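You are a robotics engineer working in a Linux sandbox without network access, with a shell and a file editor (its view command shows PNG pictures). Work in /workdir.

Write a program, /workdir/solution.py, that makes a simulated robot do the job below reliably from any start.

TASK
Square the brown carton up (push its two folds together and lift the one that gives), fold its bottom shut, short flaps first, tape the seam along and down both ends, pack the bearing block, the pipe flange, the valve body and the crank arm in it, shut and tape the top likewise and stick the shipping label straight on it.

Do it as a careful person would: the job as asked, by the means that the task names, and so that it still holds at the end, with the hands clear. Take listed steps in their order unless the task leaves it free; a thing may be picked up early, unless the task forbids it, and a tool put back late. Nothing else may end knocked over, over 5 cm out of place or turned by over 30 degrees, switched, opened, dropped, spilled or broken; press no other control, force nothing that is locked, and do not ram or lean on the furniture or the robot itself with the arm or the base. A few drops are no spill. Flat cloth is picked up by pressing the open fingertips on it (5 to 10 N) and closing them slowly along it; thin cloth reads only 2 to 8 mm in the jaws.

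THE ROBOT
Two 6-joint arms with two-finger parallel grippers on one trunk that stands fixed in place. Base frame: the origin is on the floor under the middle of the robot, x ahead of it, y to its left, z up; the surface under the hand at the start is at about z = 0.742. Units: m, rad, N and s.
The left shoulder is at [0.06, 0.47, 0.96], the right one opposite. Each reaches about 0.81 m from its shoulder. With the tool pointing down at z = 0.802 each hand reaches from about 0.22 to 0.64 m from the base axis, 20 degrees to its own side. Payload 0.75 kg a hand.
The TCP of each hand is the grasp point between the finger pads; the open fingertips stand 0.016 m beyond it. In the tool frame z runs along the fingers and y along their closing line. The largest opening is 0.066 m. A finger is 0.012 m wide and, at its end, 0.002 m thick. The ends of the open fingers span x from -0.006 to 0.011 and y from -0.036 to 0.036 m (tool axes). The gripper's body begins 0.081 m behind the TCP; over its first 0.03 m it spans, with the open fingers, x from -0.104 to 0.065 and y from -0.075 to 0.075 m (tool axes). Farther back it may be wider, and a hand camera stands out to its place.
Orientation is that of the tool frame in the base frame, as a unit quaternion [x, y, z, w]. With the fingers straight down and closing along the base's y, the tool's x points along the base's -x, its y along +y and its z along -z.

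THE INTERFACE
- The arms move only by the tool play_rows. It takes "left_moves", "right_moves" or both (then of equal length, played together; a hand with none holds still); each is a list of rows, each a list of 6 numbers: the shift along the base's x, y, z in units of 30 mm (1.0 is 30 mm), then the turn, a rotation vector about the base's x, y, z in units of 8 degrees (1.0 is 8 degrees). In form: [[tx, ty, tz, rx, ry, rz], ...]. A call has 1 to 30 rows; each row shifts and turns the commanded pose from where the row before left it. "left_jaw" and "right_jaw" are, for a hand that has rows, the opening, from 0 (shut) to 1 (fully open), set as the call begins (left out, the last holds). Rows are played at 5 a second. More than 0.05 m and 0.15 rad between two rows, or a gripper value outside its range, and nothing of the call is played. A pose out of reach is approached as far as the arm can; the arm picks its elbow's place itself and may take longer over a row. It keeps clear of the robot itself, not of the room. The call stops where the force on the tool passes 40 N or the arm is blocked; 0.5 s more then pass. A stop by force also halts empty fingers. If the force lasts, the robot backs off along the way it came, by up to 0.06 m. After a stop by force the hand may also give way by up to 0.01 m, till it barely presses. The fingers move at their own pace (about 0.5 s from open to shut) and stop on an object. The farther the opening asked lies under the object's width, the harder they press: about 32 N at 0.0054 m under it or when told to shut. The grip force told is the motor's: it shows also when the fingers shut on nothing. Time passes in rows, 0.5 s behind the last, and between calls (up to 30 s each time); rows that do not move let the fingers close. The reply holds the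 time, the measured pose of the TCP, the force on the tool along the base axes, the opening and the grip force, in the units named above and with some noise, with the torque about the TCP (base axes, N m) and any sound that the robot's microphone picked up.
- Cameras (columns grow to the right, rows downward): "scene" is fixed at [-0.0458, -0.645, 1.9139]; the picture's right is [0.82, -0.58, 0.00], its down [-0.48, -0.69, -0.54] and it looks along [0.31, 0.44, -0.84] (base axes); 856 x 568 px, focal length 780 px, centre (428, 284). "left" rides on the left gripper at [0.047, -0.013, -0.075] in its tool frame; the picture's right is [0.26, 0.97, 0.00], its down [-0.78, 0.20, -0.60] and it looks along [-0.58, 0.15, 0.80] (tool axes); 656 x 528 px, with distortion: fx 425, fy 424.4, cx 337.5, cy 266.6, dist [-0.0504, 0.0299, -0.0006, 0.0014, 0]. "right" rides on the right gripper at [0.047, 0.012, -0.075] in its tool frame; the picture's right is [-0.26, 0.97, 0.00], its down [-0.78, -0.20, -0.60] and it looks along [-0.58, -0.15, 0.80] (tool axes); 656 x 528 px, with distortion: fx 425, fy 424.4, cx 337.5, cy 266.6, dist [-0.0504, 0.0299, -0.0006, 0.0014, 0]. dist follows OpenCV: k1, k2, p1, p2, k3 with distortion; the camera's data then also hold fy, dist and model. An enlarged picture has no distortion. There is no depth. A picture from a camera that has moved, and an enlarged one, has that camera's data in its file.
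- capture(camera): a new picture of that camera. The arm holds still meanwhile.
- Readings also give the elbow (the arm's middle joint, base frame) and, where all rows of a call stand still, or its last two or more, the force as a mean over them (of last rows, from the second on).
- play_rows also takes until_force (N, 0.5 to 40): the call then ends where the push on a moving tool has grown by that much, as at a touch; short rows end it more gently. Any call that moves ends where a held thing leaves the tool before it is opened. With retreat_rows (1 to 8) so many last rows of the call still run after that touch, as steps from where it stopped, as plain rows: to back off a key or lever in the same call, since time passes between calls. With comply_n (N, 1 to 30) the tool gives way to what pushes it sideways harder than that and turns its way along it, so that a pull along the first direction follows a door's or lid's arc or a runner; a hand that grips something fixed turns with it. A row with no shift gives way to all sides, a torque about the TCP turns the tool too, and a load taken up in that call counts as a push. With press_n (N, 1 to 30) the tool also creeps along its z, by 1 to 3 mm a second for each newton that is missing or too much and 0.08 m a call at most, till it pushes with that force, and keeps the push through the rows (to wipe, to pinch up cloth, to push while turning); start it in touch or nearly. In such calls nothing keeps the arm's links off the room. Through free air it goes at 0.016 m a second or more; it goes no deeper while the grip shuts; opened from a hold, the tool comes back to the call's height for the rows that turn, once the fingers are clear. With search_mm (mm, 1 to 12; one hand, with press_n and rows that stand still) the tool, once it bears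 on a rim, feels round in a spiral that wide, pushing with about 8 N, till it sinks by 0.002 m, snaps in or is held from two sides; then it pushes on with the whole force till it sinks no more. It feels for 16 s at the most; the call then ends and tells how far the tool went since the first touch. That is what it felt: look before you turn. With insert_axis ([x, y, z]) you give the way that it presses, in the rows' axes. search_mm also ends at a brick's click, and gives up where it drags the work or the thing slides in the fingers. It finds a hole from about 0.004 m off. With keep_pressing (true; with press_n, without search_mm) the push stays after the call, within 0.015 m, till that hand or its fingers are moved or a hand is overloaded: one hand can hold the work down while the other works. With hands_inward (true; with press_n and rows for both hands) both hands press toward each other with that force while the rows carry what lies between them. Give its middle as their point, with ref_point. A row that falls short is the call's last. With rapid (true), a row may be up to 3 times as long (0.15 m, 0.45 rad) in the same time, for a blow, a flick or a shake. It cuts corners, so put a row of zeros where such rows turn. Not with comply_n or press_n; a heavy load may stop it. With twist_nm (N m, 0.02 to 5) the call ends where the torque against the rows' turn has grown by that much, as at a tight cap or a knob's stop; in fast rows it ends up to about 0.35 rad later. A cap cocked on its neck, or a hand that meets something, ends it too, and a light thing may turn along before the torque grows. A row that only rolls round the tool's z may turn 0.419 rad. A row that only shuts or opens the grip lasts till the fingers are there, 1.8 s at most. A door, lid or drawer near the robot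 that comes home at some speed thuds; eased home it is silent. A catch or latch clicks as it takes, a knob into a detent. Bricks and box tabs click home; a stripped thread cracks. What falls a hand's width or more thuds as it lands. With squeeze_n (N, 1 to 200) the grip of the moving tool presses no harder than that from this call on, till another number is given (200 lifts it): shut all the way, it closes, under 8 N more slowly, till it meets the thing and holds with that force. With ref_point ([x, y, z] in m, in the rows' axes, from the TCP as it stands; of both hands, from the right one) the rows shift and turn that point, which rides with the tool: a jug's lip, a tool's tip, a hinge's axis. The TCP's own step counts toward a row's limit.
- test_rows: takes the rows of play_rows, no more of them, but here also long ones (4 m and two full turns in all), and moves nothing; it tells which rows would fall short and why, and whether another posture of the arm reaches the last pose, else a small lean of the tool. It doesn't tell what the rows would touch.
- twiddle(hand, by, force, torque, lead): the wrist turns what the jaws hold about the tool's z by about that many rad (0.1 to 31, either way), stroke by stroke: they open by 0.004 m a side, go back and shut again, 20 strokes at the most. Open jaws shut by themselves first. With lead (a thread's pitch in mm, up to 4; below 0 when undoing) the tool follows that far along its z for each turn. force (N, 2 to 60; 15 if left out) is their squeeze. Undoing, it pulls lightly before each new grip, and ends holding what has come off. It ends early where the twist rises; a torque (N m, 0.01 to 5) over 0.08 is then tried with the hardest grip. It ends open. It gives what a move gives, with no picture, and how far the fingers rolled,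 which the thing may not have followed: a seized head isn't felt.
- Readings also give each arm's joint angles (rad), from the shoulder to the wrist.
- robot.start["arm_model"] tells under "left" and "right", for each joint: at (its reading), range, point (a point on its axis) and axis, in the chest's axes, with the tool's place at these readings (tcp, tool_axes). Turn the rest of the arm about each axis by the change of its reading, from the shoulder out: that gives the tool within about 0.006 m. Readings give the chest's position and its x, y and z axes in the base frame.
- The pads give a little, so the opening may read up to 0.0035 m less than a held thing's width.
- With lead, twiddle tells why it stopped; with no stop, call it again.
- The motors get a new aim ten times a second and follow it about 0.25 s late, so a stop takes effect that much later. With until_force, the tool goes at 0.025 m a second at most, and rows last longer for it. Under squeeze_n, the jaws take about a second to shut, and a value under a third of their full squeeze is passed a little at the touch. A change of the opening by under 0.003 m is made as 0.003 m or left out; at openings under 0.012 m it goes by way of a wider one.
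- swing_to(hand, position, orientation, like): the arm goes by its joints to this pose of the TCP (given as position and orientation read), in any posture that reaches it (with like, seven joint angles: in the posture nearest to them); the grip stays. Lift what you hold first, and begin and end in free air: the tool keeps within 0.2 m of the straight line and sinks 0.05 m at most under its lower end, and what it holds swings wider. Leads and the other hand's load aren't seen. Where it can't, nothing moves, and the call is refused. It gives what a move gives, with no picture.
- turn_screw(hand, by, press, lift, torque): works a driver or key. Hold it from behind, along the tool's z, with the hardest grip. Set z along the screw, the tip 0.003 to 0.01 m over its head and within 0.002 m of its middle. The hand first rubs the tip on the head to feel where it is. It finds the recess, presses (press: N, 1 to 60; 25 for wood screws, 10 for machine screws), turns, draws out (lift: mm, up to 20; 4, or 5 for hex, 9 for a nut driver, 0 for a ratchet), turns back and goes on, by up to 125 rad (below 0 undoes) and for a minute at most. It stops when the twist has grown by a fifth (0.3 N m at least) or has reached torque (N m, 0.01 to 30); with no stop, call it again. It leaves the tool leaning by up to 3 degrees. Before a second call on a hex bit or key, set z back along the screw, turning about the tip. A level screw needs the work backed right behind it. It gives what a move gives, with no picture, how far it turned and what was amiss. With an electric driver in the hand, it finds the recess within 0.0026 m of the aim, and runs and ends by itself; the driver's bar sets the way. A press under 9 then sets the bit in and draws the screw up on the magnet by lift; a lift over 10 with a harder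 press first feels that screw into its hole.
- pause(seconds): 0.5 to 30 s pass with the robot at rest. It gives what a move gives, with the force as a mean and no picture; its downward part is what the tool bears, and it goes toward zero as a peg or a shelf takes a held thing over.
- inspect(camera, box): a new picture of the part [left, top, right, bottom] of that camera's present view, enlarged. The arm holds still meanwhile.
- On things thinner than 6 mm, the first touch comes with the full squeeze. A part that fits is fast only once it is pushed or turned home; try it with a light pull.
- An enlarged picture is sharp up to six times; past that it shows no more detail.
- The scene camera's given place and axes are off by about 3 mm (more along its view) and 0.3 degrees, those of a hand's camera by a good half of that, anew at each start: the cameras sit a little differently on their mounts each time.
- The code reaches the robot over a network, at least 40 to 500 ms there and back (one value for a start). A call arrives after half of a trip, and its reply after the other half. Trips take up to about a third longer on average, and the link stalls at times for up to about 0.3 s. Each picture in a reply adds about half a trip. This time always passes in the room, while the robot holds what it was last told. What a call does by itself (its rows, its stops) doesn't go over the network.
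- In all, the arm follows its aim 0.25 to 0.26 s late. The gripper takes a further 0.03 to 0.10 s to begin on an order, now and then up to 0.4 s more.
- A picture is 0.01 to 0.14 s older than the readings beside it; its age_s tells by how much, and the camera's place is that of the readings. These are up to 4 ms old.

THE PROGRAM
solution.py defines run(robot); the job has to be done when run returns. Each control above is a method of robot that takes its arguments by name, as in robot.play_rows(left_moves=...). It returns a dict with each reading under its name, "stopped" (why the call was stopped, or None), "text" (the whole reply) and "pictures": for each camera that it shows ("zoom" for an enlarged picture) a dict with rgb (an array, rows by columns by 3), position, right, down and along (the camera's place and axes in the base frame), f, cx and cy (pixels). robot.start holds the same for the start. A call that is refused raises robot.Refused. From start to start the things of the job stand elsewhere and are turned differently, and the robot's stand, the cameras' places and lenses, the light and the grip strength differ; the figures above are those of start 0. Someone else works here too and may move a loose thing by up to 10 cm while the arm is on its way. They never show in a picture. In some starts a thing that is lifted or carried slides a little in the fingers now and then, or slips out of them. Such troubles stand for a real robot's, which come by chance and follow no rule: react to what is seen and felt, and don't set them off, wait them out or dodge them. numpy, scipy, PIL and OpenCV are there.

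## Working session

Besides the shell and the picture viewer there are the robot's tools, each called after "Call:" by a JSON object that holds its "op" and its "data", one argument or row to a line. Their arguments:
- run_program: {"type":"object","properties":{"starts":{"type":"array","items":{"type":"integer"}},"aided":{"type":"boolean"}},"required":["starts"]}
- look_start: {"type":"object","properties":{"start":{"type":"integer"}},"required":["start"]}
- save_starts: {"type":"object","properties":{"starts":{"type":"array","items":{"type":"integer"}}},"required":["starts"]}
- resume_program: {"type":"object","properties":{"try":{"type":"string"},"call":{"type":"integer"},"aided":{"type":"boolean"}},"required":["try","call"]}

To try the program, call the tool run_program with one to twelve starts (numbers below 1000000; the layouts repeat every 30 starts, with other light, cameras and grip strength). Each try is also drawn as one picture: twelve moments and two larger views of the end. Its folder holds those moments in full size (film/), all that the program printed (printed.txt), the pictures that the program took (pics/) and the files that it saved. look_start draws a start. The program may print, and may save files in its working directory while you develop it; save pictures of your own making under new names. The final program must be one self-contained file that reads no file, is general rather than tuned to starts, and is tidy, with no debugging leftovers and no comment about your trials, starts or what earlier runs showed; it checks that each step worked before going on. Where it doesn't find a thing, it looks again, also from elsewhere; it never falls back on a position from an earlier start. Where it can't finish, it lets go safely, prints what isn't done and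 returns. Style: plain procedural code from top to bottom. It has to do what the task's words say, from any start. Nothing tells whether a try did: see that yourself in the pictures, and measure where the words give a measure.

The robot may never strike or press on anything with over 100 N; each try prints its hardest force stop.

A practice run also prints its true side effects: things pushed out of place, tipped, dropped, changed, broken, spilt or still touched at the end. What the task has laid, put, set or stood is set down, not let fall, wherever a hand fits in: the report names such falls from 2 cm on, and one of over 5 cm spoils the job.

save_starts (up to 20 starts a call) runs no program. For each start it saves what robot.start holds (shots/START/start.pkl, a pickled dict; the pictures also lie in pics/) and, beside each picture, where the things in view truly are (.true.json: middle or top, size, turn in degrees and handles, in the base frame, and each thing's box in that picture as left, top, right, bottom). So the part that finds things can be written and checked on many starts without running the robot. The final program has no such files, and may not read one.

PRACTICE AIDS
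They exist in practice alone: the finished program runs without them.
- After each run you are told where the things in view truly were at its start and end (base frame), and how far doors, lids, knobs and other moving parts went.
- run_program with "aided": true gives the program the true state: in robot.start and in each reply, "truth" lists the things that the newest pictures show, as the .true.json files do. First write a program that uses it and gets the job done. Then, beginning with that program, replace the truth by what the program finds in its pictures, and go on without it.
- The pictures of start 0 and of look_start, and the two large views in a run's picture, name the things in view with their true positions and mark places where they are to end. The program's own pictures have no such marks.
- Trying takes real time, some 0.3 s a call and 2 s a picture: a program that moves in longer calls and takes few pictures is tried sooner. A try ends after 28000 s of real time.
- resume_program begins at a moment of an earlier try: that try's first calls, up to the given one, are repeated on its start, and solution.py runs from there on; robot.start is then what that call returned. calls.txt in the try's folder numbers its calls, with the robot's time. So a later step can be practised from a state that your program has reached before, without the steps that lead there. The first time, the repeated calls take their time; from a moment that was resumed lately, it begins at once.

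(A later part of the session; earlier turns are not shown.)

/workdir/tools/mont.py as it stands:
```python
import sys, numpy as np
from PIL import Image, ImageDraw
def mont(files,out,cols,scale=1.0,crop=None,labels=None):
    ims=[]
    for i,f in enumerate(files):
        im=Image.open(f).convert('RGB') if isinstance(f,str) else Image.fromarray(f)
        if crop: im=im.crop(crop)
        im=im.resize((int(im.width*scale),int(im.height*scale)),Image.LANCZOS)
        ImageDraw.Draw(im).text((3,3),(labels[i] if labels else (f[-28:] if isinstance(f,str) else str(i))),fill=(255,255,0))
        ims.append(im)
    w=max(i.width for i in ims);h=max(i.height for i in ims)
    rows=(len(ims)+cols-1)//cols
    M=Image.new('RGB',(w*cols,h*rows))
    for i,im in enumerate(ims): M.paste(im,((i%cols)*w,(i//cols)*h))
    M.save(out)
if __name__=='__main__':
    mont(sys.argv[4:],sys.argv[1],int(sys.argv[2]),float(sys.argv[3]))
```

```bash
cd /workdir/runs/099_start1; grep "^stopped" log.txt | cut -c80-520; grep -n "^bear" log.txt | sed -n '26,40p' | cut -c1-170; ls s_* | tr '\n' ' '; python3 ../../tools/mont.py /tmp/m.png 3 0.7 s_*STOP.png s_069*.png s_070*.png s_071*.png s_072*.png
```

```text
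[['right', [0.4673, -0.3974, 0.8347], [-10.8922, 2.0444, 25.3222], [10.4851, 20.2254, 104.221, 0.8021, 53.5716, -152.6933], [3.3, 1.1, -0.4]]]
[['left', [0.2878, -0.0068, 0.8821], [-2.8765, -5.3397, 4.5966], [79.2974, 26.2988, 98.3196, -58.2125, 44.9772, -81.1881], [-0.4, -6.7, 0.9]], ['right', [0.2787, -0.0541, 0.8495], [-0.7607, -9.7311, 1.4644], [51.2797, 17.1887, 128.2853, 120.2065, 26.8144, -75.4012], [-1.5, -2.4, -0.2]]]
53:bear 1 L -0.5 -0.6 -1.1 | 1.8 1.6 -0.7 R -0.5 -0.9 2.2 | 1.3 -4.9 12.9 [0.371, 0.03, 0.794] -22.0 90 ftf=80 ktf=85 ltf=89 lw=88 rtf=90
54:bear 2 L -0.4 -0.5 -1.5 | 1.9 1.7 -0.5 R -0.5 -1.3 -0.3 | 1.2 -6.8 8.7 [0.371, 0.03, 0.794] -22.0 90 ftf=80 ktf=90 ltf=90 lw=88 rtf=90
55:bear 3 L -0.0 0.2 -0.6 | -0.5 -1.7 -0.5 R -0.9 -2.6 -2.5 | -0.5 -8.8 1.8 [0.371, 0.03, 0.794] -22.0 90 ftf=78 ktf=90 ltf=90 lw=88 rtf=90
56:bear 4 L 0.1 -0.2 -0.8 | -0.6 -1.9 -0.5 R -1.1 -3.2 -3.3 | -0.5 -8.9 1.9 [0.371, 0.03, 0.794] -22.0 90 ftf=78 ktf=90 ltf=90 lw=88 rtf=90
64:bear 0 L 0.0 0.0 0.0 | -1.7 1.1 -0.8 R 0.0 0.0 0.0 | 1.0 -0.8 -1.0 [0.372, 0.031, 0.794] -22.0 90 ftf=75 ktf=53 ltf=89 lw=88 rtf=88
65:bear 1 L -0.6 -0.1 -1.0 | 1.7 3.4 -0.4 R 0.3 0.5 -1.6 | 0.8 -0.8 0.4 [0.372, 0.031, 0.794] -22.0 90 ftf=79 ktf=65 ltf=89 lw=88 rtf=89
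66:bear 2 L -0.8 0.6 -1.1 | 1.7 3.1 -0.4 R 0.4 0.4 -3.6 | 1.1 -0.4 -0.2 [0.372, 0.031, 0.794] -22.0 90 ftf=79 ktf=77 ltf=89 lw=88 rtf=89
67:bear 3 L -0.6 1.7 -0.2 | -0.0 1.8 -0.2 R 0.2 -0.4 -5.4 | 1.1 -0.1 0.5 [0.372, 0.031, 0.794] -22.0 90 ftf=77 ktf=90 ltf=90 lw=88 rtf=90
68:bear 4 L -0.8 2.2 -0.1 | -1.0 -0.1 -0.6 R 0.4 -0.3 -5.2 | 0.7 -0.6 0.6 [0.372, 0.031, 0.794] -22.0 90 ftf=77 ktf=90 ltf=90 lw=88 rtf=90
70:bear 0 L -0.2 -0.4 -1.0 | 0.6 0.9 0.1 R -0.0 -0.0 -14.0 | -0.1 -2.0 1.2 [0.372, 0.031, 0.794] -22.0 90 ftf=66 ktf=90 ltf=90 lw=88 rtf=90
71:bear 1 L -0.2 -0.2 -2.1 | 1.7 3.1 -0.9 R -0.0 -0.0 -14.0 | -0.1 -2.1 1.2 [0.372, 0.031, 0.794] -22.0 90 ftf=78 ktf=90 ltf=90 lw=88 rtf=90
72:bear 2 L -0.0 0.8 -3.2 | 0.9 2.1 0.2 R -0.0 -0.0 -14.0 | -0.1 -2.0 1.2 [0.372, 0.031, 0.794] -22.0 90 ftf=90 ktf=90 ltf=90 lw=88 rtf=90
73:bear 3 L -0.1 1.3 -3.0 | 0.9 2.2 0.2 R -0.0 -0.0 -14.0 | -0.2 -2.1 1.2 [0.372, 0.031, 0.794] -22.0 90 ftf=90 ktf=90 ltf=90 lw=88 rtf=90
s_059_above.png s_060_start.png s_061_swung.png s_062_free.png s_063_above.png s_064_start.png s_065_right down.png s_066_held.png s_067_long.png s_068_STOP.png s_069_taped.png s_070_above.png s_071_start.png s_072_STOP.png s_073_above.png s_074_start.png s_075_right down.png s_076_held.png s_077_long.png s_078_stood.png s_079_far.png s_080_middle.png s_081_left off.png s_082_left on.png s_083_edge.png s_084_near.png s_085_off.png s_086_nose.png s_087_laid.png s_088_taped.png 
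```

View /tmp/m.png

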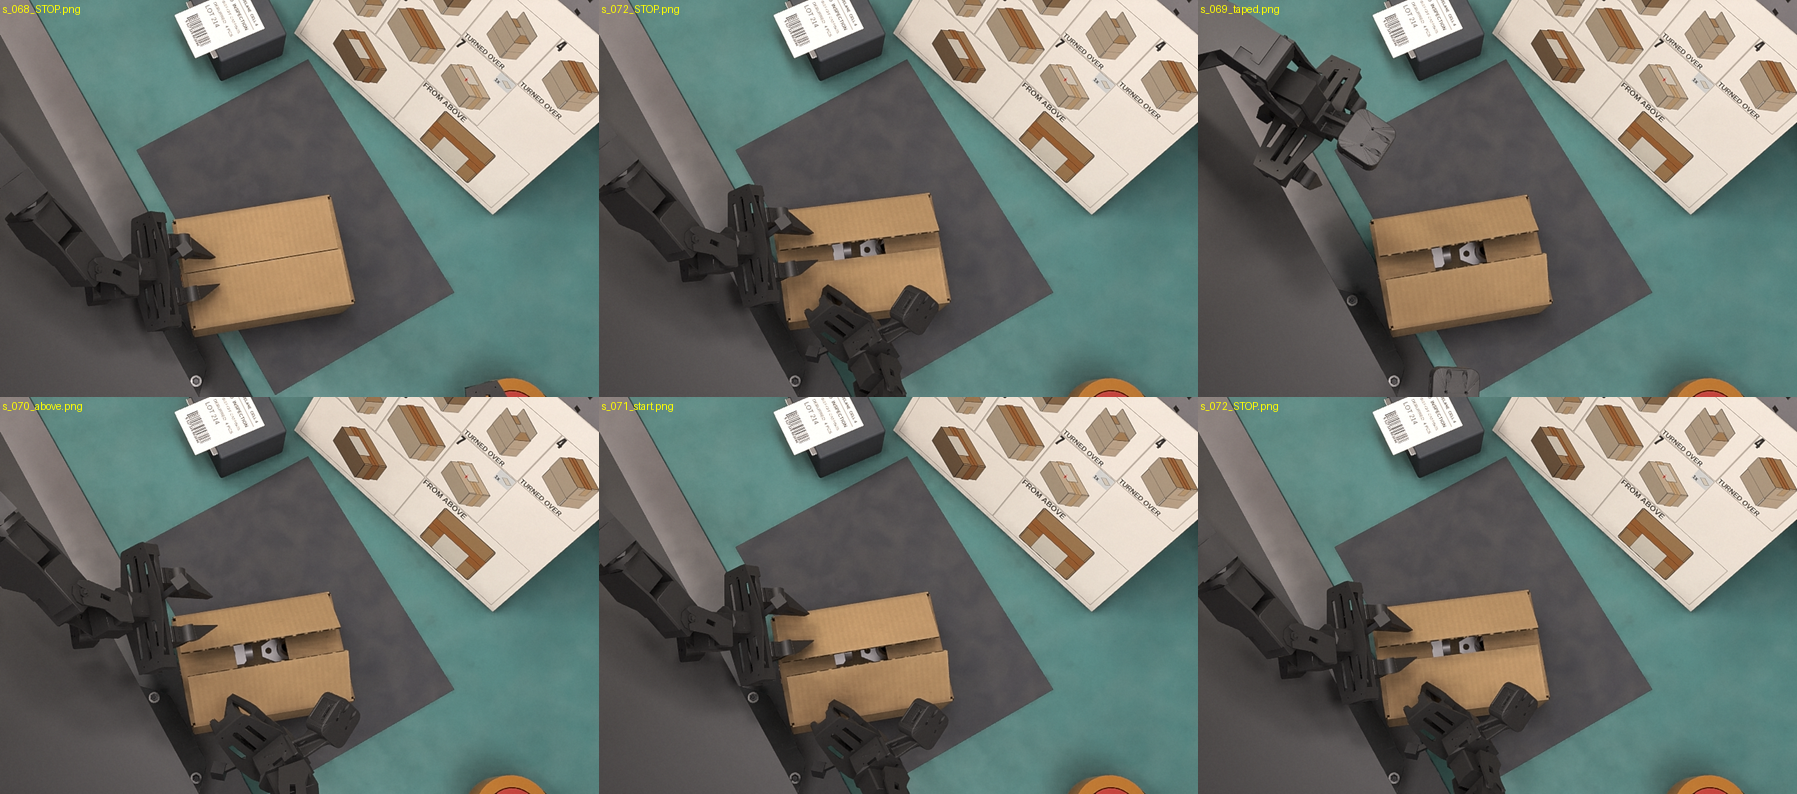

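```bash
cd /workdir; ls; wc -l src/*.py tools/*.py tools/*.sh
```

```text
pics
runs
shots
solution.py
src
start0
tools
   274 src/carton.py
   138 src/dev.py
    44 src/dev0.py
   197 src/flaps.py
   126 src/geom.py
   276 src/gun.py
   145 src/label.py
   145 src/main.py
   435 src/motion.py
   113 src/parts.py
    44 src/seam.py
   235 src/square.py
   103 src/survey.py
   157 src/things.py
   312 src/vision.py
    13 tools/ed.py
    51 tools/exp021.py
   167 tools/flaps_old.py
   249 tools/gun_088.py
    83 tools/gun_old.py
    21 tools/ident.py
    12 tools/ident2.py
    26 tools/ident3.py
    17 tools/mont.py
   373 tools/motion_old.py
    14 tools/plot.py
    21 tools/rect.py
    20 tools/sq.py
    16 tools/topdown.py
    15 tools/go.sh
     6 tools/last.sh
     4 tools/lg.sh
  3852 total
```

```bash
cd /workdir; cat src/geom.py src/motion.py
```

```text
import numpy as np
import cv2
from scipy.spatial.transform import Rotation

HANDS = ("left", "right")
SIDE = {"left": 1.0, "right": -1.0}
EX, EY, EZ = np.eye(3)
DEG = np.pi / 180
TABLE_Z = 0.740
MAT_Z = 0.742


def vec(*a):
    return np.array(a, float)


def unit(v):
    return np.asarray(v, float) / max(np.linalg.norm(v), 1e-12)


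def rot(v):
    return cv2.Rodrigues(np.asarray(v, float).reshape(3, 1))[0]


def rotvec(R):
    return Rotation.from_matrix(R).as_rotvec()


def wrap(a):
    return (a + np.pi) % (2 * np.pi) - np.pi


def pose(p=(0, 0, 0), R=None):
    T = np.eye(4)
    T[:3, 3] = p
    if R is not None:
        T[:3, :3] = R
    return T


def inv(T):
    return pose(-T[:3, :3].T @ T[:3, 3], T[:3, :3].T)


def at(T, p):
    return np.asarray(p, float) @ T[:3, :3].T + T[:3, 3]


def shifted(T, d):
    return pose(T[:3, 3] + d, T[:3, :3])


def turned(T, v, about):
    R = rot(v)
    return pose(about + R @ (T[:3, 3] - about), R @ T[:3, :3])


def blend(A, B, s):
    return pose(A[:3, 3] + s * (B[:3, 3] - A[:3, 3]), rot(s * rotvec(B[:3, :3] @ A[:3, :3].T)) @ A[:3, :3])


def gap(A, B):
    return np.linalg.norm(A[:3, 3] - B[:3, 3]), np.linalg.norm(rotvec(B[:3, :3] @ A[:3, :3].T))


def axes(z, y):
    """Tool axes with the fingers along z and their closing line as near to y as can be."""
    z = unit(z)
    x = unit(np.cross(y, z))
    return np.column_stack([x, np.cross(z, x), z])


# ---------------------------------------------------------------- arm model

UPPER_ARM, FOREARM, HAND_LENGTH, ELBOW_OFFSET = 0.3058, 0.300, 0.1997, 0.1959
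JOINT_LOW = vec(-3.054, -1.815, 0.035, -3.054, -1.833, -3.054)
JOINT_HIGH = vec(3.054, 1.222, 3.107, 3.054, 2.199, 3.054)


def shoulder(hand):
    return vec(0.06, 0.47 * SIDE[hand], 0.96)


def ry(a):
    c, s = np.cos(a), np.sin(a)
    return np.array([[c, 0, s], [0, 1, 0], [-s, 0, c]])


def rz(a):
    c, s = np.cos(a), np.sin(a)
    return np.array([[c, -s, 0], [s, c, 0], [0, 0, 1]])


def arm_chain(hand, q):
    """Tool pose, and a point and the axis of each joint, for six joint angles."""
    s = -SIDE[hand]
    R0 = rz(s * q[0])
    base = shoulder(hand)
    elbow = base + R0 @ ry(q[1] + ELBOW_OFFSET)[:, 2] * UPPER_ARM
    R2 = R0 @ ry(q[1] + q[2])
    wrist = elbow + R2[:, 2] * FOREARM
    R3 = R2 @ rz(s * q[3])
    R5 = R3 @ ry(q[4]) @ rz(s * q[5])
    points = np.array([base, base, elbow, wrist, wrist, wrist])
    dirs = np.array([s * EZ, R0[:, 1], R0[:, 1], s * R2[:, 2], R3[:, 1], s * R5[:, 2]])
    return pose(wrist + R5[:, 2] * HAND_LENGTH, R5), points, dirs


def arm_solutions(hand, T):
    """The elbow-up joint angles for a tool pose, wrist bent down first; none where it is out of reach."""
    s = -SIDE[hand]
    w = T[:3, 3] - T[:3, 2] * HAND_LENGTH - shoulder(hand)
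    r, d = np.hypot(w[0], w[1]), np.linalg.norm(w)
    if d >= UPPER_ARM + FOREARM or d < 0.05:
        return []
    bend = np.arccos((d * d - UPPER_ARM ** 2 - FOREARM ** 2) / (2 * UPPER_ARM * FOREARM))
    upper = np.arctan2(r, w[2]) - np.arctan2(FOREARM * np.sin(bend), UPPER_ARM + FOREARM * np.cos(bend))
    yaw = np.arctan2(w[1], w[0])
    M = (rz(yaw) @ ry(upper + bend)).T @ T[:3, :3]
    a, b, c = np.arctan2(M[1, 2], M[0, 2]), np.arccos(np.clip(M[2, 2], -1, 1)), np.arctan2(M[2, 1], -M[2, 0])
    first = [s * yaw, upper - ELBOW_OFFSET, bend + ELBOW_OFFSET]
    return [vec(*first, s * a, b, s * c)]


def reach(hand, T):
    return np.linalg.norm(T[:3, 3] - T[:3, 2] * HAND_LENGTH - shoulder(hand))
from vision import *

# ---------------------------------------------------------------- moving

JAW = 0.066
TIP = vec(0.004, 0, 0.016)
STIFFNESS = vec(48, 200, 200, 70, 37, 10)
HAND_HULL = np.vstack([block((-0.002, -0.036, 0.016), (0.010, 0.036, 0.016))[::2], block((-0.040, -0.076, -0.110), (0.035, 0.076, -0.075)),
                       block((-0.110, -0.030, -0.135), (0.065, 0.030, -0.075))])
ROBOT_TRUNK = block((-0.3, -0.6, 0.3), (0.16, 0.6, 0.83))[None]
STICKING = vec(0.28, 0.56, 0.46, 0.15, 0.10, 0.28) * DEG
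ELBOW_WEIGHT, WRIST_WEIGHT, HAND_WEIGHT = 3.5, 4.1, 2.8


class Trouble(Exception):
    """Something that keeps a step from being finished."""


def note(*a):
    pass


def begin(robot):
    S = {"robot": robot, "reply": robot.start, "errors": np.zeros(len(ERRORS_SPREAD)), "errors cov": np.diag(ERRORS_SPREAD ** 2),
         "order": {}, "aim": {}, "joints": {}, "heading": {}, "push": {}, "pushing": {}, "bias": {},
         "point": {hand: TIP for hand in HANDS}, "load": {hand: (TIP, 0.0) for hand in HANDS},
         "things": {}, "solids": {}, "packed": [], "taken": {}, "grip": None}
    for hand in HANDS:
        resume_from_here(S, hand)
    return S


def read_pose(S, hand):
    reply = S["reply"]
    return pose(reply[hand + "_position"], Rotation.from_quat(reply[hand + "_orientation"]).as_matrix())


def offsets(S, hand):
    return S["errors"][ERRORS_AT[hand]:ERRORS_AT[hand] + 6]


def tool(S, hand):
    """Where the tool truly is."""
    q = read_joints(S["reply"], hand)
    return arm_chain(hand, q + offsets(S, hand))[0] @ inv(arm_chain(hand, q)[0]) @ read_pose(S, hand)


def tip(S, hand):
    return at(tool(S, hand), TIP)


def tip_pose(p, R):
    return pose(p - R @ TIP, R)


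def width(S, hand):
    return S["reply"][hand + "_grip_width"]


def holds(S, hand, size):
    return -0.007 < width(S, hand) - size < 0.004


def other_hand(hand):
    return HANDS[1 - HANDS.index(hand)]


def resume_from_here(S, hand):
    S["aim"][hand] = tool(S, hand)
    S["joints"][hand] = read_joints(S["reply"], hand) + offsets(S, hand)
    S["heading"][hand], S["bias"][hand] = np.zeros(6), np.zeros(6)
    S["push"][hand] = S["pushing"][hand] = np.zeros(3)
    S["order"][hand] = orders_for(S, hand, [S["aim"][hand]])[0][0]


def joints_for(hand, T, near):
    found = [near + wrap(q - near) for q in arm_solutions(hand, T)]
    return min(found, key=lambda q: np.abs(q - near)[3:].sum()) if found else near


def ease(hand, poses):
    """How well inside its reach and its joints' ranges the arm can keep along the poses (1 is well), and its first joint angles."""
    margin = min(1.0, (0.602 - max(reach(hand, T) for T in poses)) / 0.05)
    best = (min(margin, 0.0) - 9, None)
    for first in arm_solutions(hand, poses[0]):
        qs = [first]
        for T in poses[1:]:
            qs.append(joints_for(hand, T, qs[-1]))
        qs = np.array(qs)
        room = np.minimum(qs - JOINT_LOW, JOINT_HIGH - qs).min(0) / (vec(20, 12, 20, 35, 20, 35) * DEG)
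        straight = np.abs(qs[:, 4]).min() / (25 * DEG)
        best = max(best, (min(margin, room.min(), straight) - 0.01 * np.abs(qs[:, [3, 5]]).mean(), first), key=lambda b: b[0])
    return best


def blend_push(S, hand, share):
    return S["pushing"][hand] + share * (S["push"][hand] - S["pushing"][hand])


def orders_for(S, hand, path):
    """The poses to command so that the tool truly follows the path: each soft joint is led by its friction and by what it bears."""
    q, heading, bias, orders = S["joints"][hand], S["heading"][hand], S["bias"][hand], []
    middle, weight = S["load"][hand]
    for T in path:
        q, before = joints_for(hand, T, q), q
        heading = np.clip(heading + (q - before) / (0.25 * STICKING), -1, 1)
        model, points, dirs = arm_chain(hand, q)
        torques = np.cross(dirs, at(T, S["point"][hand]) - points) @ blend_push(S, hand, (len(orders) + 1) / len(path))
        for place, newton, joints in ((points[2], ELBOW_WEIGHT, 2), (points[3], WRIST_WEIGHT, 3), (at(T, -0.1 * EZ), HAND_WEIGHT, 6), (at(T, middle), weight, 6)):
            torques[:joints] += newton * np.cross(dirs, place - points)[:joints, 2]
        led = q - offsets(S, hand) + torques / STIFFNESS + STICKING * vec(1, (1 + abs(torques[1])) / 4, 1, 1, 1, 1) * heading
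        order = arm_chain(hand, led)[0] @ inv(model) @ T
        orders.append((pose(order[:3, 3] + bias[:3], order[:3, :3] @ rot(bias[3:])), q, heading))
    return orders


def follow(S, left=None, right=None, jaws=None, **options):
    """Play paths of true tool poses, one pose to a row."""
    paths = {hand: list(path) for hand, path in zip(HANDS, (left, right)) if path is not None}
    count = max(len(path) for path in paths.values())
    paths = {hand: path + path[-1:] * (count - len(path)) for hand, path in paths.items()}
    done = 0
    while done < count:
        orders = {hand: orders_for(S, hand, path[done:done + 30]) for hand, path in paths.items()}
        rows, used = {hand: [] for hand in paths}, 0
        for k in range(min(30, count - done)):
            gaps = [gap(S["order"][hand], orders[hand][k][0]) for hand in paths]
            parts = min(30, max(1, *(int(np.ceil(max(d / 0.048, a / 0.145))) for d, a in gaps)))
            if len(rows[next(iter(paths))]) + parts > 30:
                break
            for hand in paths:
                A, (B, S["joints"][hand], S["heading"][hand]) = S["order"][hand], orders[hand][k]
                row = np.concatenate([(B[:3, 3] - A[:3, 3]) / 0.03, rotvec(B[:3, :3] @ A[:3, :3].T) / (8 * DEG)]) / parts
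                rows[hand] += [row.tolist()] * parts
                S["order"][hand], S["aim"][hand] = B, paths[hand][done + k]
            used += 1
        call = dict(options)
        for hand in paths:
            call[hand + "_moves"] = rows[hand]
            if jaws and hand in jaws and done == 0:
                call[hand + "_jaw"] = float(np.clip(jaws[hand] / JAW, 0, 1))
        S["reply"] = S["robot"].play_rows(**call)
        done += used
        S["pushing"].update({hand: S["push"][hand] for hand in paths})
        for hand in paths:
            measured = read_joints(S["reply"], hand) + offsets(S, hand)
            if np.abs(measured - S["joints"][hand]).max() > 1.0:
                note("posture differs", hand, measured / DEG, S["joints"][hand] / DEG)
                S["joints"][hand] = joints_for(hand, S["aim"][hand], measured)
        if S["reply"]["stopped"]:
            note("stopped", S["reply"]["stopped"][:70], [(hand, tip(S, hand), lag(S, hand)[:3] * 1000, read_joints(S["reply"], hand) / DEG, S["reply"][hand + "_contact_force"]) for hand in paths])
            for hand in HANDS:
                resume_from_here(S, hand)
            peek(S, "STOP")
            raise Trouble("the arms were " + S["reply"]["stopped"])


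def move(S, left=None, right=None, step=0.035, turn=0.14, **options):
    """Straight lines through one pose or a list of poses for each hand; lists are walked side by side."""
    goals = {hand: [g] if isinstance(g, np.ndarray) else list(g) for hand, g in zip(HANDS, (left, right)) if g is not None}
    paths, last = {hand: [] for hand in goals}, dict(S["aim"])
    for k in range(max(len(g) for g in goals.values())):
        ahead = {hand: g[min(k, len(g) - 1)] for hand, g in goals.items()}
        count = max(1, *(int(np.ceil(max(np.divide(gap(last[hand], T), (step, turn))) - 1e-6)) for hand, T in ahead.items()))
        for hand, T in ahead.items():
            paths[hand] += [blend(last[hand], T, (i + 1) / count) for i in range(count)]
            last[hand] = T
    follow(S, **paths, **options)


def hull(T):
    return at(T, HAND_HULL)


def hand_solids(opening):
    """The two fingers, then the rest of the hand, in the tool's frame."""
    finger = np.where(BOX_CORNERS[:, 2:] > 0, block((-0.002, 0, 0), (0.010, 0.003, 0.016)), block((-0.032, 0, -0.045), (0.028, 0.024, 0)))
    side = [finger + (0, opening / 2, 0), block((-0.032, opening / 2, -0.081), (0.028, opening / 2 + 0.028, -0.045))]
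    return np.array([part * vec(1, s, 1) for part in side for s in (1, -1)] + [
        block((-0.040, -0.076, -0.111), (0.035, 0.076, -0.079)), block((0.030, -0.030, -0.095), (0.066, 0.030, -0.062)),
        block((-0.112, -0.030, -0.137), (-0.040, 0.030, -0.086)), block((-0.036, -0.036, -0.230), (0.036, 0.036, -0.111))])


def clearance(ours, theirs):
    """The least distance between two sets of blocks, a little short if anything; negative where they overlap."""
    edges = np.vstack([(s[:, [1, 2, 4]] - s[:, :1]).reshape(-1, 3) for s in (ours, theirs)])
    edges /= np.linalg.norm(edges, axis=1, keepdims=True) * np.where(edges @ (0.9, 0.3, 0.1) < 0, -1, 1)[:, None]
    edges = edges[np.unique(np.round(edges, 1) @ (441, 21, 1), return_index=True)[1]]
    i, j = np.triu_indices(len(edges), 1)
    ways = np.vstack([edges, np.cross(edges[i], edges[j]), edges[i] + edges[j], edges[i] - edges[j]])
    ways /= np.maximum(np.linalg.norm(ways, axis=1, keepdims=True), 1e-9)
    a, b = ours @ ways.T, theirs @ ways.T
    return np.maximum(a.min(1)[:, None] - b.max(1)[None], b.min(1)[None] - a.max(1)[:, None]).max(2).min()


def best_of(options, *ratings):
    """The option whose worst rating is the best, and that rating; the cheaper ratings come first, ties go to the earlier option."""
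    best = (None, -np.inf)
    for option in options:
        score = 1.0
        for rating in ratings:
            score = min(score, rating(option))
            if score <= best[1]:
                break
        else:
            best = (option, score)
            if score >= 0.95:
                break
    return best


def climb(starts, spread, *ratings, rounds=260):
    """Improve the worst rating of the best few starts by random steps; returns the best numbers and their rating."""
    random, spread = np.random.default_rng(0), np.asarray(spread, float)

    def rate(x, beaten=-np.inf):
        scores = []
        for rating in ratings:
            scores += np.minimum(np.atleast_1d(rating(x)), 1.5).tolist()
            if min(scores) <= beaten:
                break
        return -0.1 * np.logaddexp.reduce(-10 * np.array(scores))

    best = (-np.inf, None)
    for score, x in sorted(((rate(x), x) for x in starts), key=lambda found: -found[0])[:4]:
        for k in range(rounds):
            if score > 1.0:
                return x, score
            other = x + spread * random.normal(size=len(x)) * (random.random(len(x)) < 0.5) * (1 - 0.8 * k / rounds)
            score, x = max((score, x), (rate(other, score), other), key=lambda found: found[0])
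        best = max(best, (score, x), key=lambda found: found[0])
        if score > 0.7:
            break
    return best[1], best[0]


def free_path(S, hand, T, floor):
    """From the aim to T: the wrist goes straight, or over a hump to keep the hand above the floor, and its joints turn evenly."""
    q0, q = S["joints"][hand], arm_solutions(hand, T)[0]
    a, b = (P[:3, 3] - HAND_LENGTH * P[:3, 2] for P in (S["aim"][hand], T))
    count = int(np.ceil(max(np.linalg.norm(b - a) / 0.035 + abs(q - q0)[3:5].sum() / 0.25, abs(q - q0)[3:].sum() / 0.13, 2)))
    first, last = hull(S["aim"][hand])[:, 2].min(), hull(T)[:, 2].min()
    path = []
    for s in np.arange(1, count) / count:
        wrist, P = a + s * (b - a), None
        for _ in range(2):
            if P is not None:
                wrist = wrist + EZ * max(0.0, min(floor, first + 0.6 * s, last + 0.6 * (1 - s)) - hull(P)[:, 2].min())
            out = wrist - shoulder(hand)
            wrist = shoulder(hand) + unit(out) * min(np.linalg.norm(out), 0.60)
            arm = arm_solutions(hand, pose(wrist + HAND_LENGTH * EZ))[0]
            P = arm_chain(hand, np.concatenate([arm[:3], (q0 + s * (q - q0))[3:]]))[0]
        path.append(P)
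    return path + [T]


def travel(S, left=None, right=None, floor=0.86, **options):
    """Through free air to the first of the poses that each hand is to take, in the posture that suits them all."""
    paths = {}
    for hand, goal in zip(HANDS, (left, right)):
        if goal is not None:
            poses = [goal] if isinstance(goal, np.ndarray) else goal
            if not arm_solutions(hand, poses[0]):
                raise Trouble("the %s hand can't reach its work" % hand)
            paths[hand] = free_path(S, hand, poses[0], floor)
    follow(S, **paths, **options)


def go(S, hand, goal, jaw=None, **options):
    move(S, **{hand: goal}, jaws=None if jaw is None else {hand: jaw}, **options)


def set_jaw(S, hand, opening, rows=3, **options):
    follow(S, **{hand: [S["aim"][hand]] * rows}, jaws={hand: opening}, **options)


def lag(S, hand):
    """How far the tool is from its aim: shift and turn."""
    A, T = S["aim"][hand], tool(S, hand)
    return np.concatenate([A[:3, 3] - T[:3, 3], rotvec(A[:3, :3] @ T[:3, :3].T)])


def settle(S, *hands, within=0.002, tries=3):
    """In free air, take out what the soft joints leave between the aim and the tool."""
    for _ in range(tries):
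        off = [hand for hand in hands if np.linalg.norm(lag(S, hand)[:3]) > within or np.linalg.norm(lag(S, hand)[3:]) > 0.03]
        if not off:
            return
        for hand in off:
            miss = joints_for(hand, tool(S, hand), S["joints"][hand]) - S["joints"][hand]
            S["heading"][hand] = np.clip(S["heading"][hand] - miss / (0.25 * STICKING) * (np.abs(miss) > 0.12 * DEG), -1, 1)
            limit = np.repeat([0.045, 0.16], 3)
            behind = np.concatenate([lag(S, hand)[:3], lag(S, hand)[3:] @ S["aim"][hand][:3, :3]])
            S["bias"][hand] = np.clip(S["bias"][hand] + 0.8 * behind, -limit, limit)
        follow(S, **{hand: [S["aim"][hand]] for hand in off})


def feel(S, hand, way, limit, step=0.002, behind=0.0035):
    """Creep along a way till the tool stays behind its aim. Returns whether it met something."""
    start, before = S["aim"][hand], lag(S, hand)[:3] @ way
    for distance in np.arange(step, limit + step / 2, step):
        follow(S, **{hand: [shifted(start, distance * way)]})
        if lag(S, hand)[:3] @ way - before > behind:
            return True
    return False


def strongest_push(S, hand, way):
    """The most that the soft joints give along a way before the arm counts as blocked."""
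    model, points, dirs = arm_chain(hand, S["joints"][hand])
    J = np.cross(dirs, model[:3, 3] - points)
    return 0.056 / np.linalg.norm(J.T @ (J @ way / STIFFNESS))


def point_lag(S, hand):
    return at(S["aim"][hand], S["point"][hand]) - at(tool(S, hand), S["point"][hand])


def missing_force(S, hand, behind=None):
    """The further push that would bring a lagging tool to its aim."""
    model, points, dirs = arm_chain(hand, S["joints"][hand])
    J = np.cross(dirs, at(model, S["point"][hand]) - points)
    return np.linalg.solve(J.T @ (J / STIFFNESS[:, None]) + 0.0015 * np.eye(3), point_lag(S, hand) if behind is None else behind)


def bear_along(S, steps, most=6.0, step=0.008):
    """Take each hand through its (pose, expected push) steps; what it lags is made up for by pushing harder, up to a limit."""
    extra = {hand: np.zeros(3) for hand in steps}
    for k in range(len(next(iter(steps.values())))):
        for hand in steps:
            S["push"][hand] = steps[hand][k][1] + extra[hand]
        move(S, **{hand: steps[hand][k][0] for hand in steps}, step=step)
        bear_note(S, k)
        for hand in steps:
            extra[hand] = extra[hand] + 0.8 * missing_force(S, hand)
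            extra[hand] *= min(1.0, most / max(np.linalg.norm(extra[hand]), 1e-9))


def rest(S, seconds=0.5):
    S["reply"] = S["robot"].pause(seconds=seconds)


def look(S, camera):
    return make_view(S, camera, S["robot"].capture(camera=camera)["pictures"][camera], S["reply"])


def look_closely(S, points):
    """An enlarged picture of the scene camera round these points."""
    picture = S["scene"]
    h, w = picture["rgb"].shape[:2]
    uv = project(picture, points)
    size = min(max(np.ptp(uv[:, 0]) / w, np.ptp(uv[:, 1]) / h, 1 / 6) * vec(w, h), vec(w, h), key=lambda s: s[0])
    corner = np.clip((uv.min(0) + uv.max(0) - size) / 2, 0, vec(w, h) - size)
    box = [int(round(v)) for v in (*corner, *(corner + size))]
    return make_view(S, "scene", S["robot"].inspect(camera="scene", box=box)["pictures"]["zoom"], S["reply"])


def leaning(tilt, towards, closing):
    """Tool axes with the fingers down, leant by tilt so that they point towards a bearing, closing along another."""
    z = vec(np.sin(tilt) * np.cos(towards), np.sin(tilt) * np.sin(towards), -np.cos(tilt))
    lean = rot(unit(np.cross(-EZ, z)) * abs(tilt))
    return lean @ axes(-EZ, vec(np.cos(closing), np.sin(closing), 0))


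def eased(hand, T, limit=0.575):
    """The pose, leant about the fingertips towards the shoulder as far as the arm's reach needs."""
    for _ in range(40):
        if reach(hand, T) > limit:
            T = turned(T, unit(np.cross(T[:3, 2], at(T, TIP) - shoulder(hand))) * DEG, at(T, TIP))
    return T


def parked(hand):
    return pose((0.27, 0.40 * SIDE[hand], 1.0), axes(-EZ, EY))


def lift_off(S, *hands):
    """The hands stop pushing and rise straight up a little, so that they drag nothing along."""
    S["push"].update({hand: np.zeros(3) for hand in hands})
    move(S, **{hand: [shifted(S["aim"][hand], up * EZ) for up in (0.004, 0.014)] for hand in hands})


def withdraw(S, *hands):
    """The hands back off the way their fingers point, then rise."""
    lift_off(S, *hands)
    ways = {}
    for hand in hands:
        back = shifted(S["aim"][hand], -0.04 * S["aim"][hand][:3, 2])
        ways[hand] = [back, eased(hand, shifted(back, EZ * np.clip(0.97 - at(back, TIP)[2], 0.0, 0.15)))]
    move(S, **ways, step=0.02)


def release(S, hand, opening):
    S["taken"].pop(hand, None)
    S["load"][hand] = (TIP, 0.0)
    set_jaw(S, hand, opening)


def back_off(S):
    """Both hands leave their work, and what they still hold is set down where it was taken."""
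    withdraw(S, *HANDS)
    for hand, (T, size) in list(S["taken"].items()):
        if holds(S, hand, size):
            travel(S, **{hand: eased(hand, shifted(T, 0.08 * EZ))}, floor=0.97)
            go(S, hand, T, step=0.012)
        release(S, hand, min(size + 0.02, JAW))
        withdraw(S, hand)


def attempt(S, action, *args, **options):
    """Do something with the hands; where it goes wrong, they back off. Returns whether it ran to its end."""
    for then in (lambda S: action(S, *args, **options), back_off, back_off, back_off):
        try:
            then(S)
            return then is not back_off
        except Trouble as trouble:
            print(trouble)
            note("!! trouble", trouble)
    raise Trouble("the hands can't get clear")


def peek(*a, **k):
    pass


def show_fit(*a, **k):
    pass


def bear_note(*a, **k):
    pass


def true_side(S):
    return ""
```

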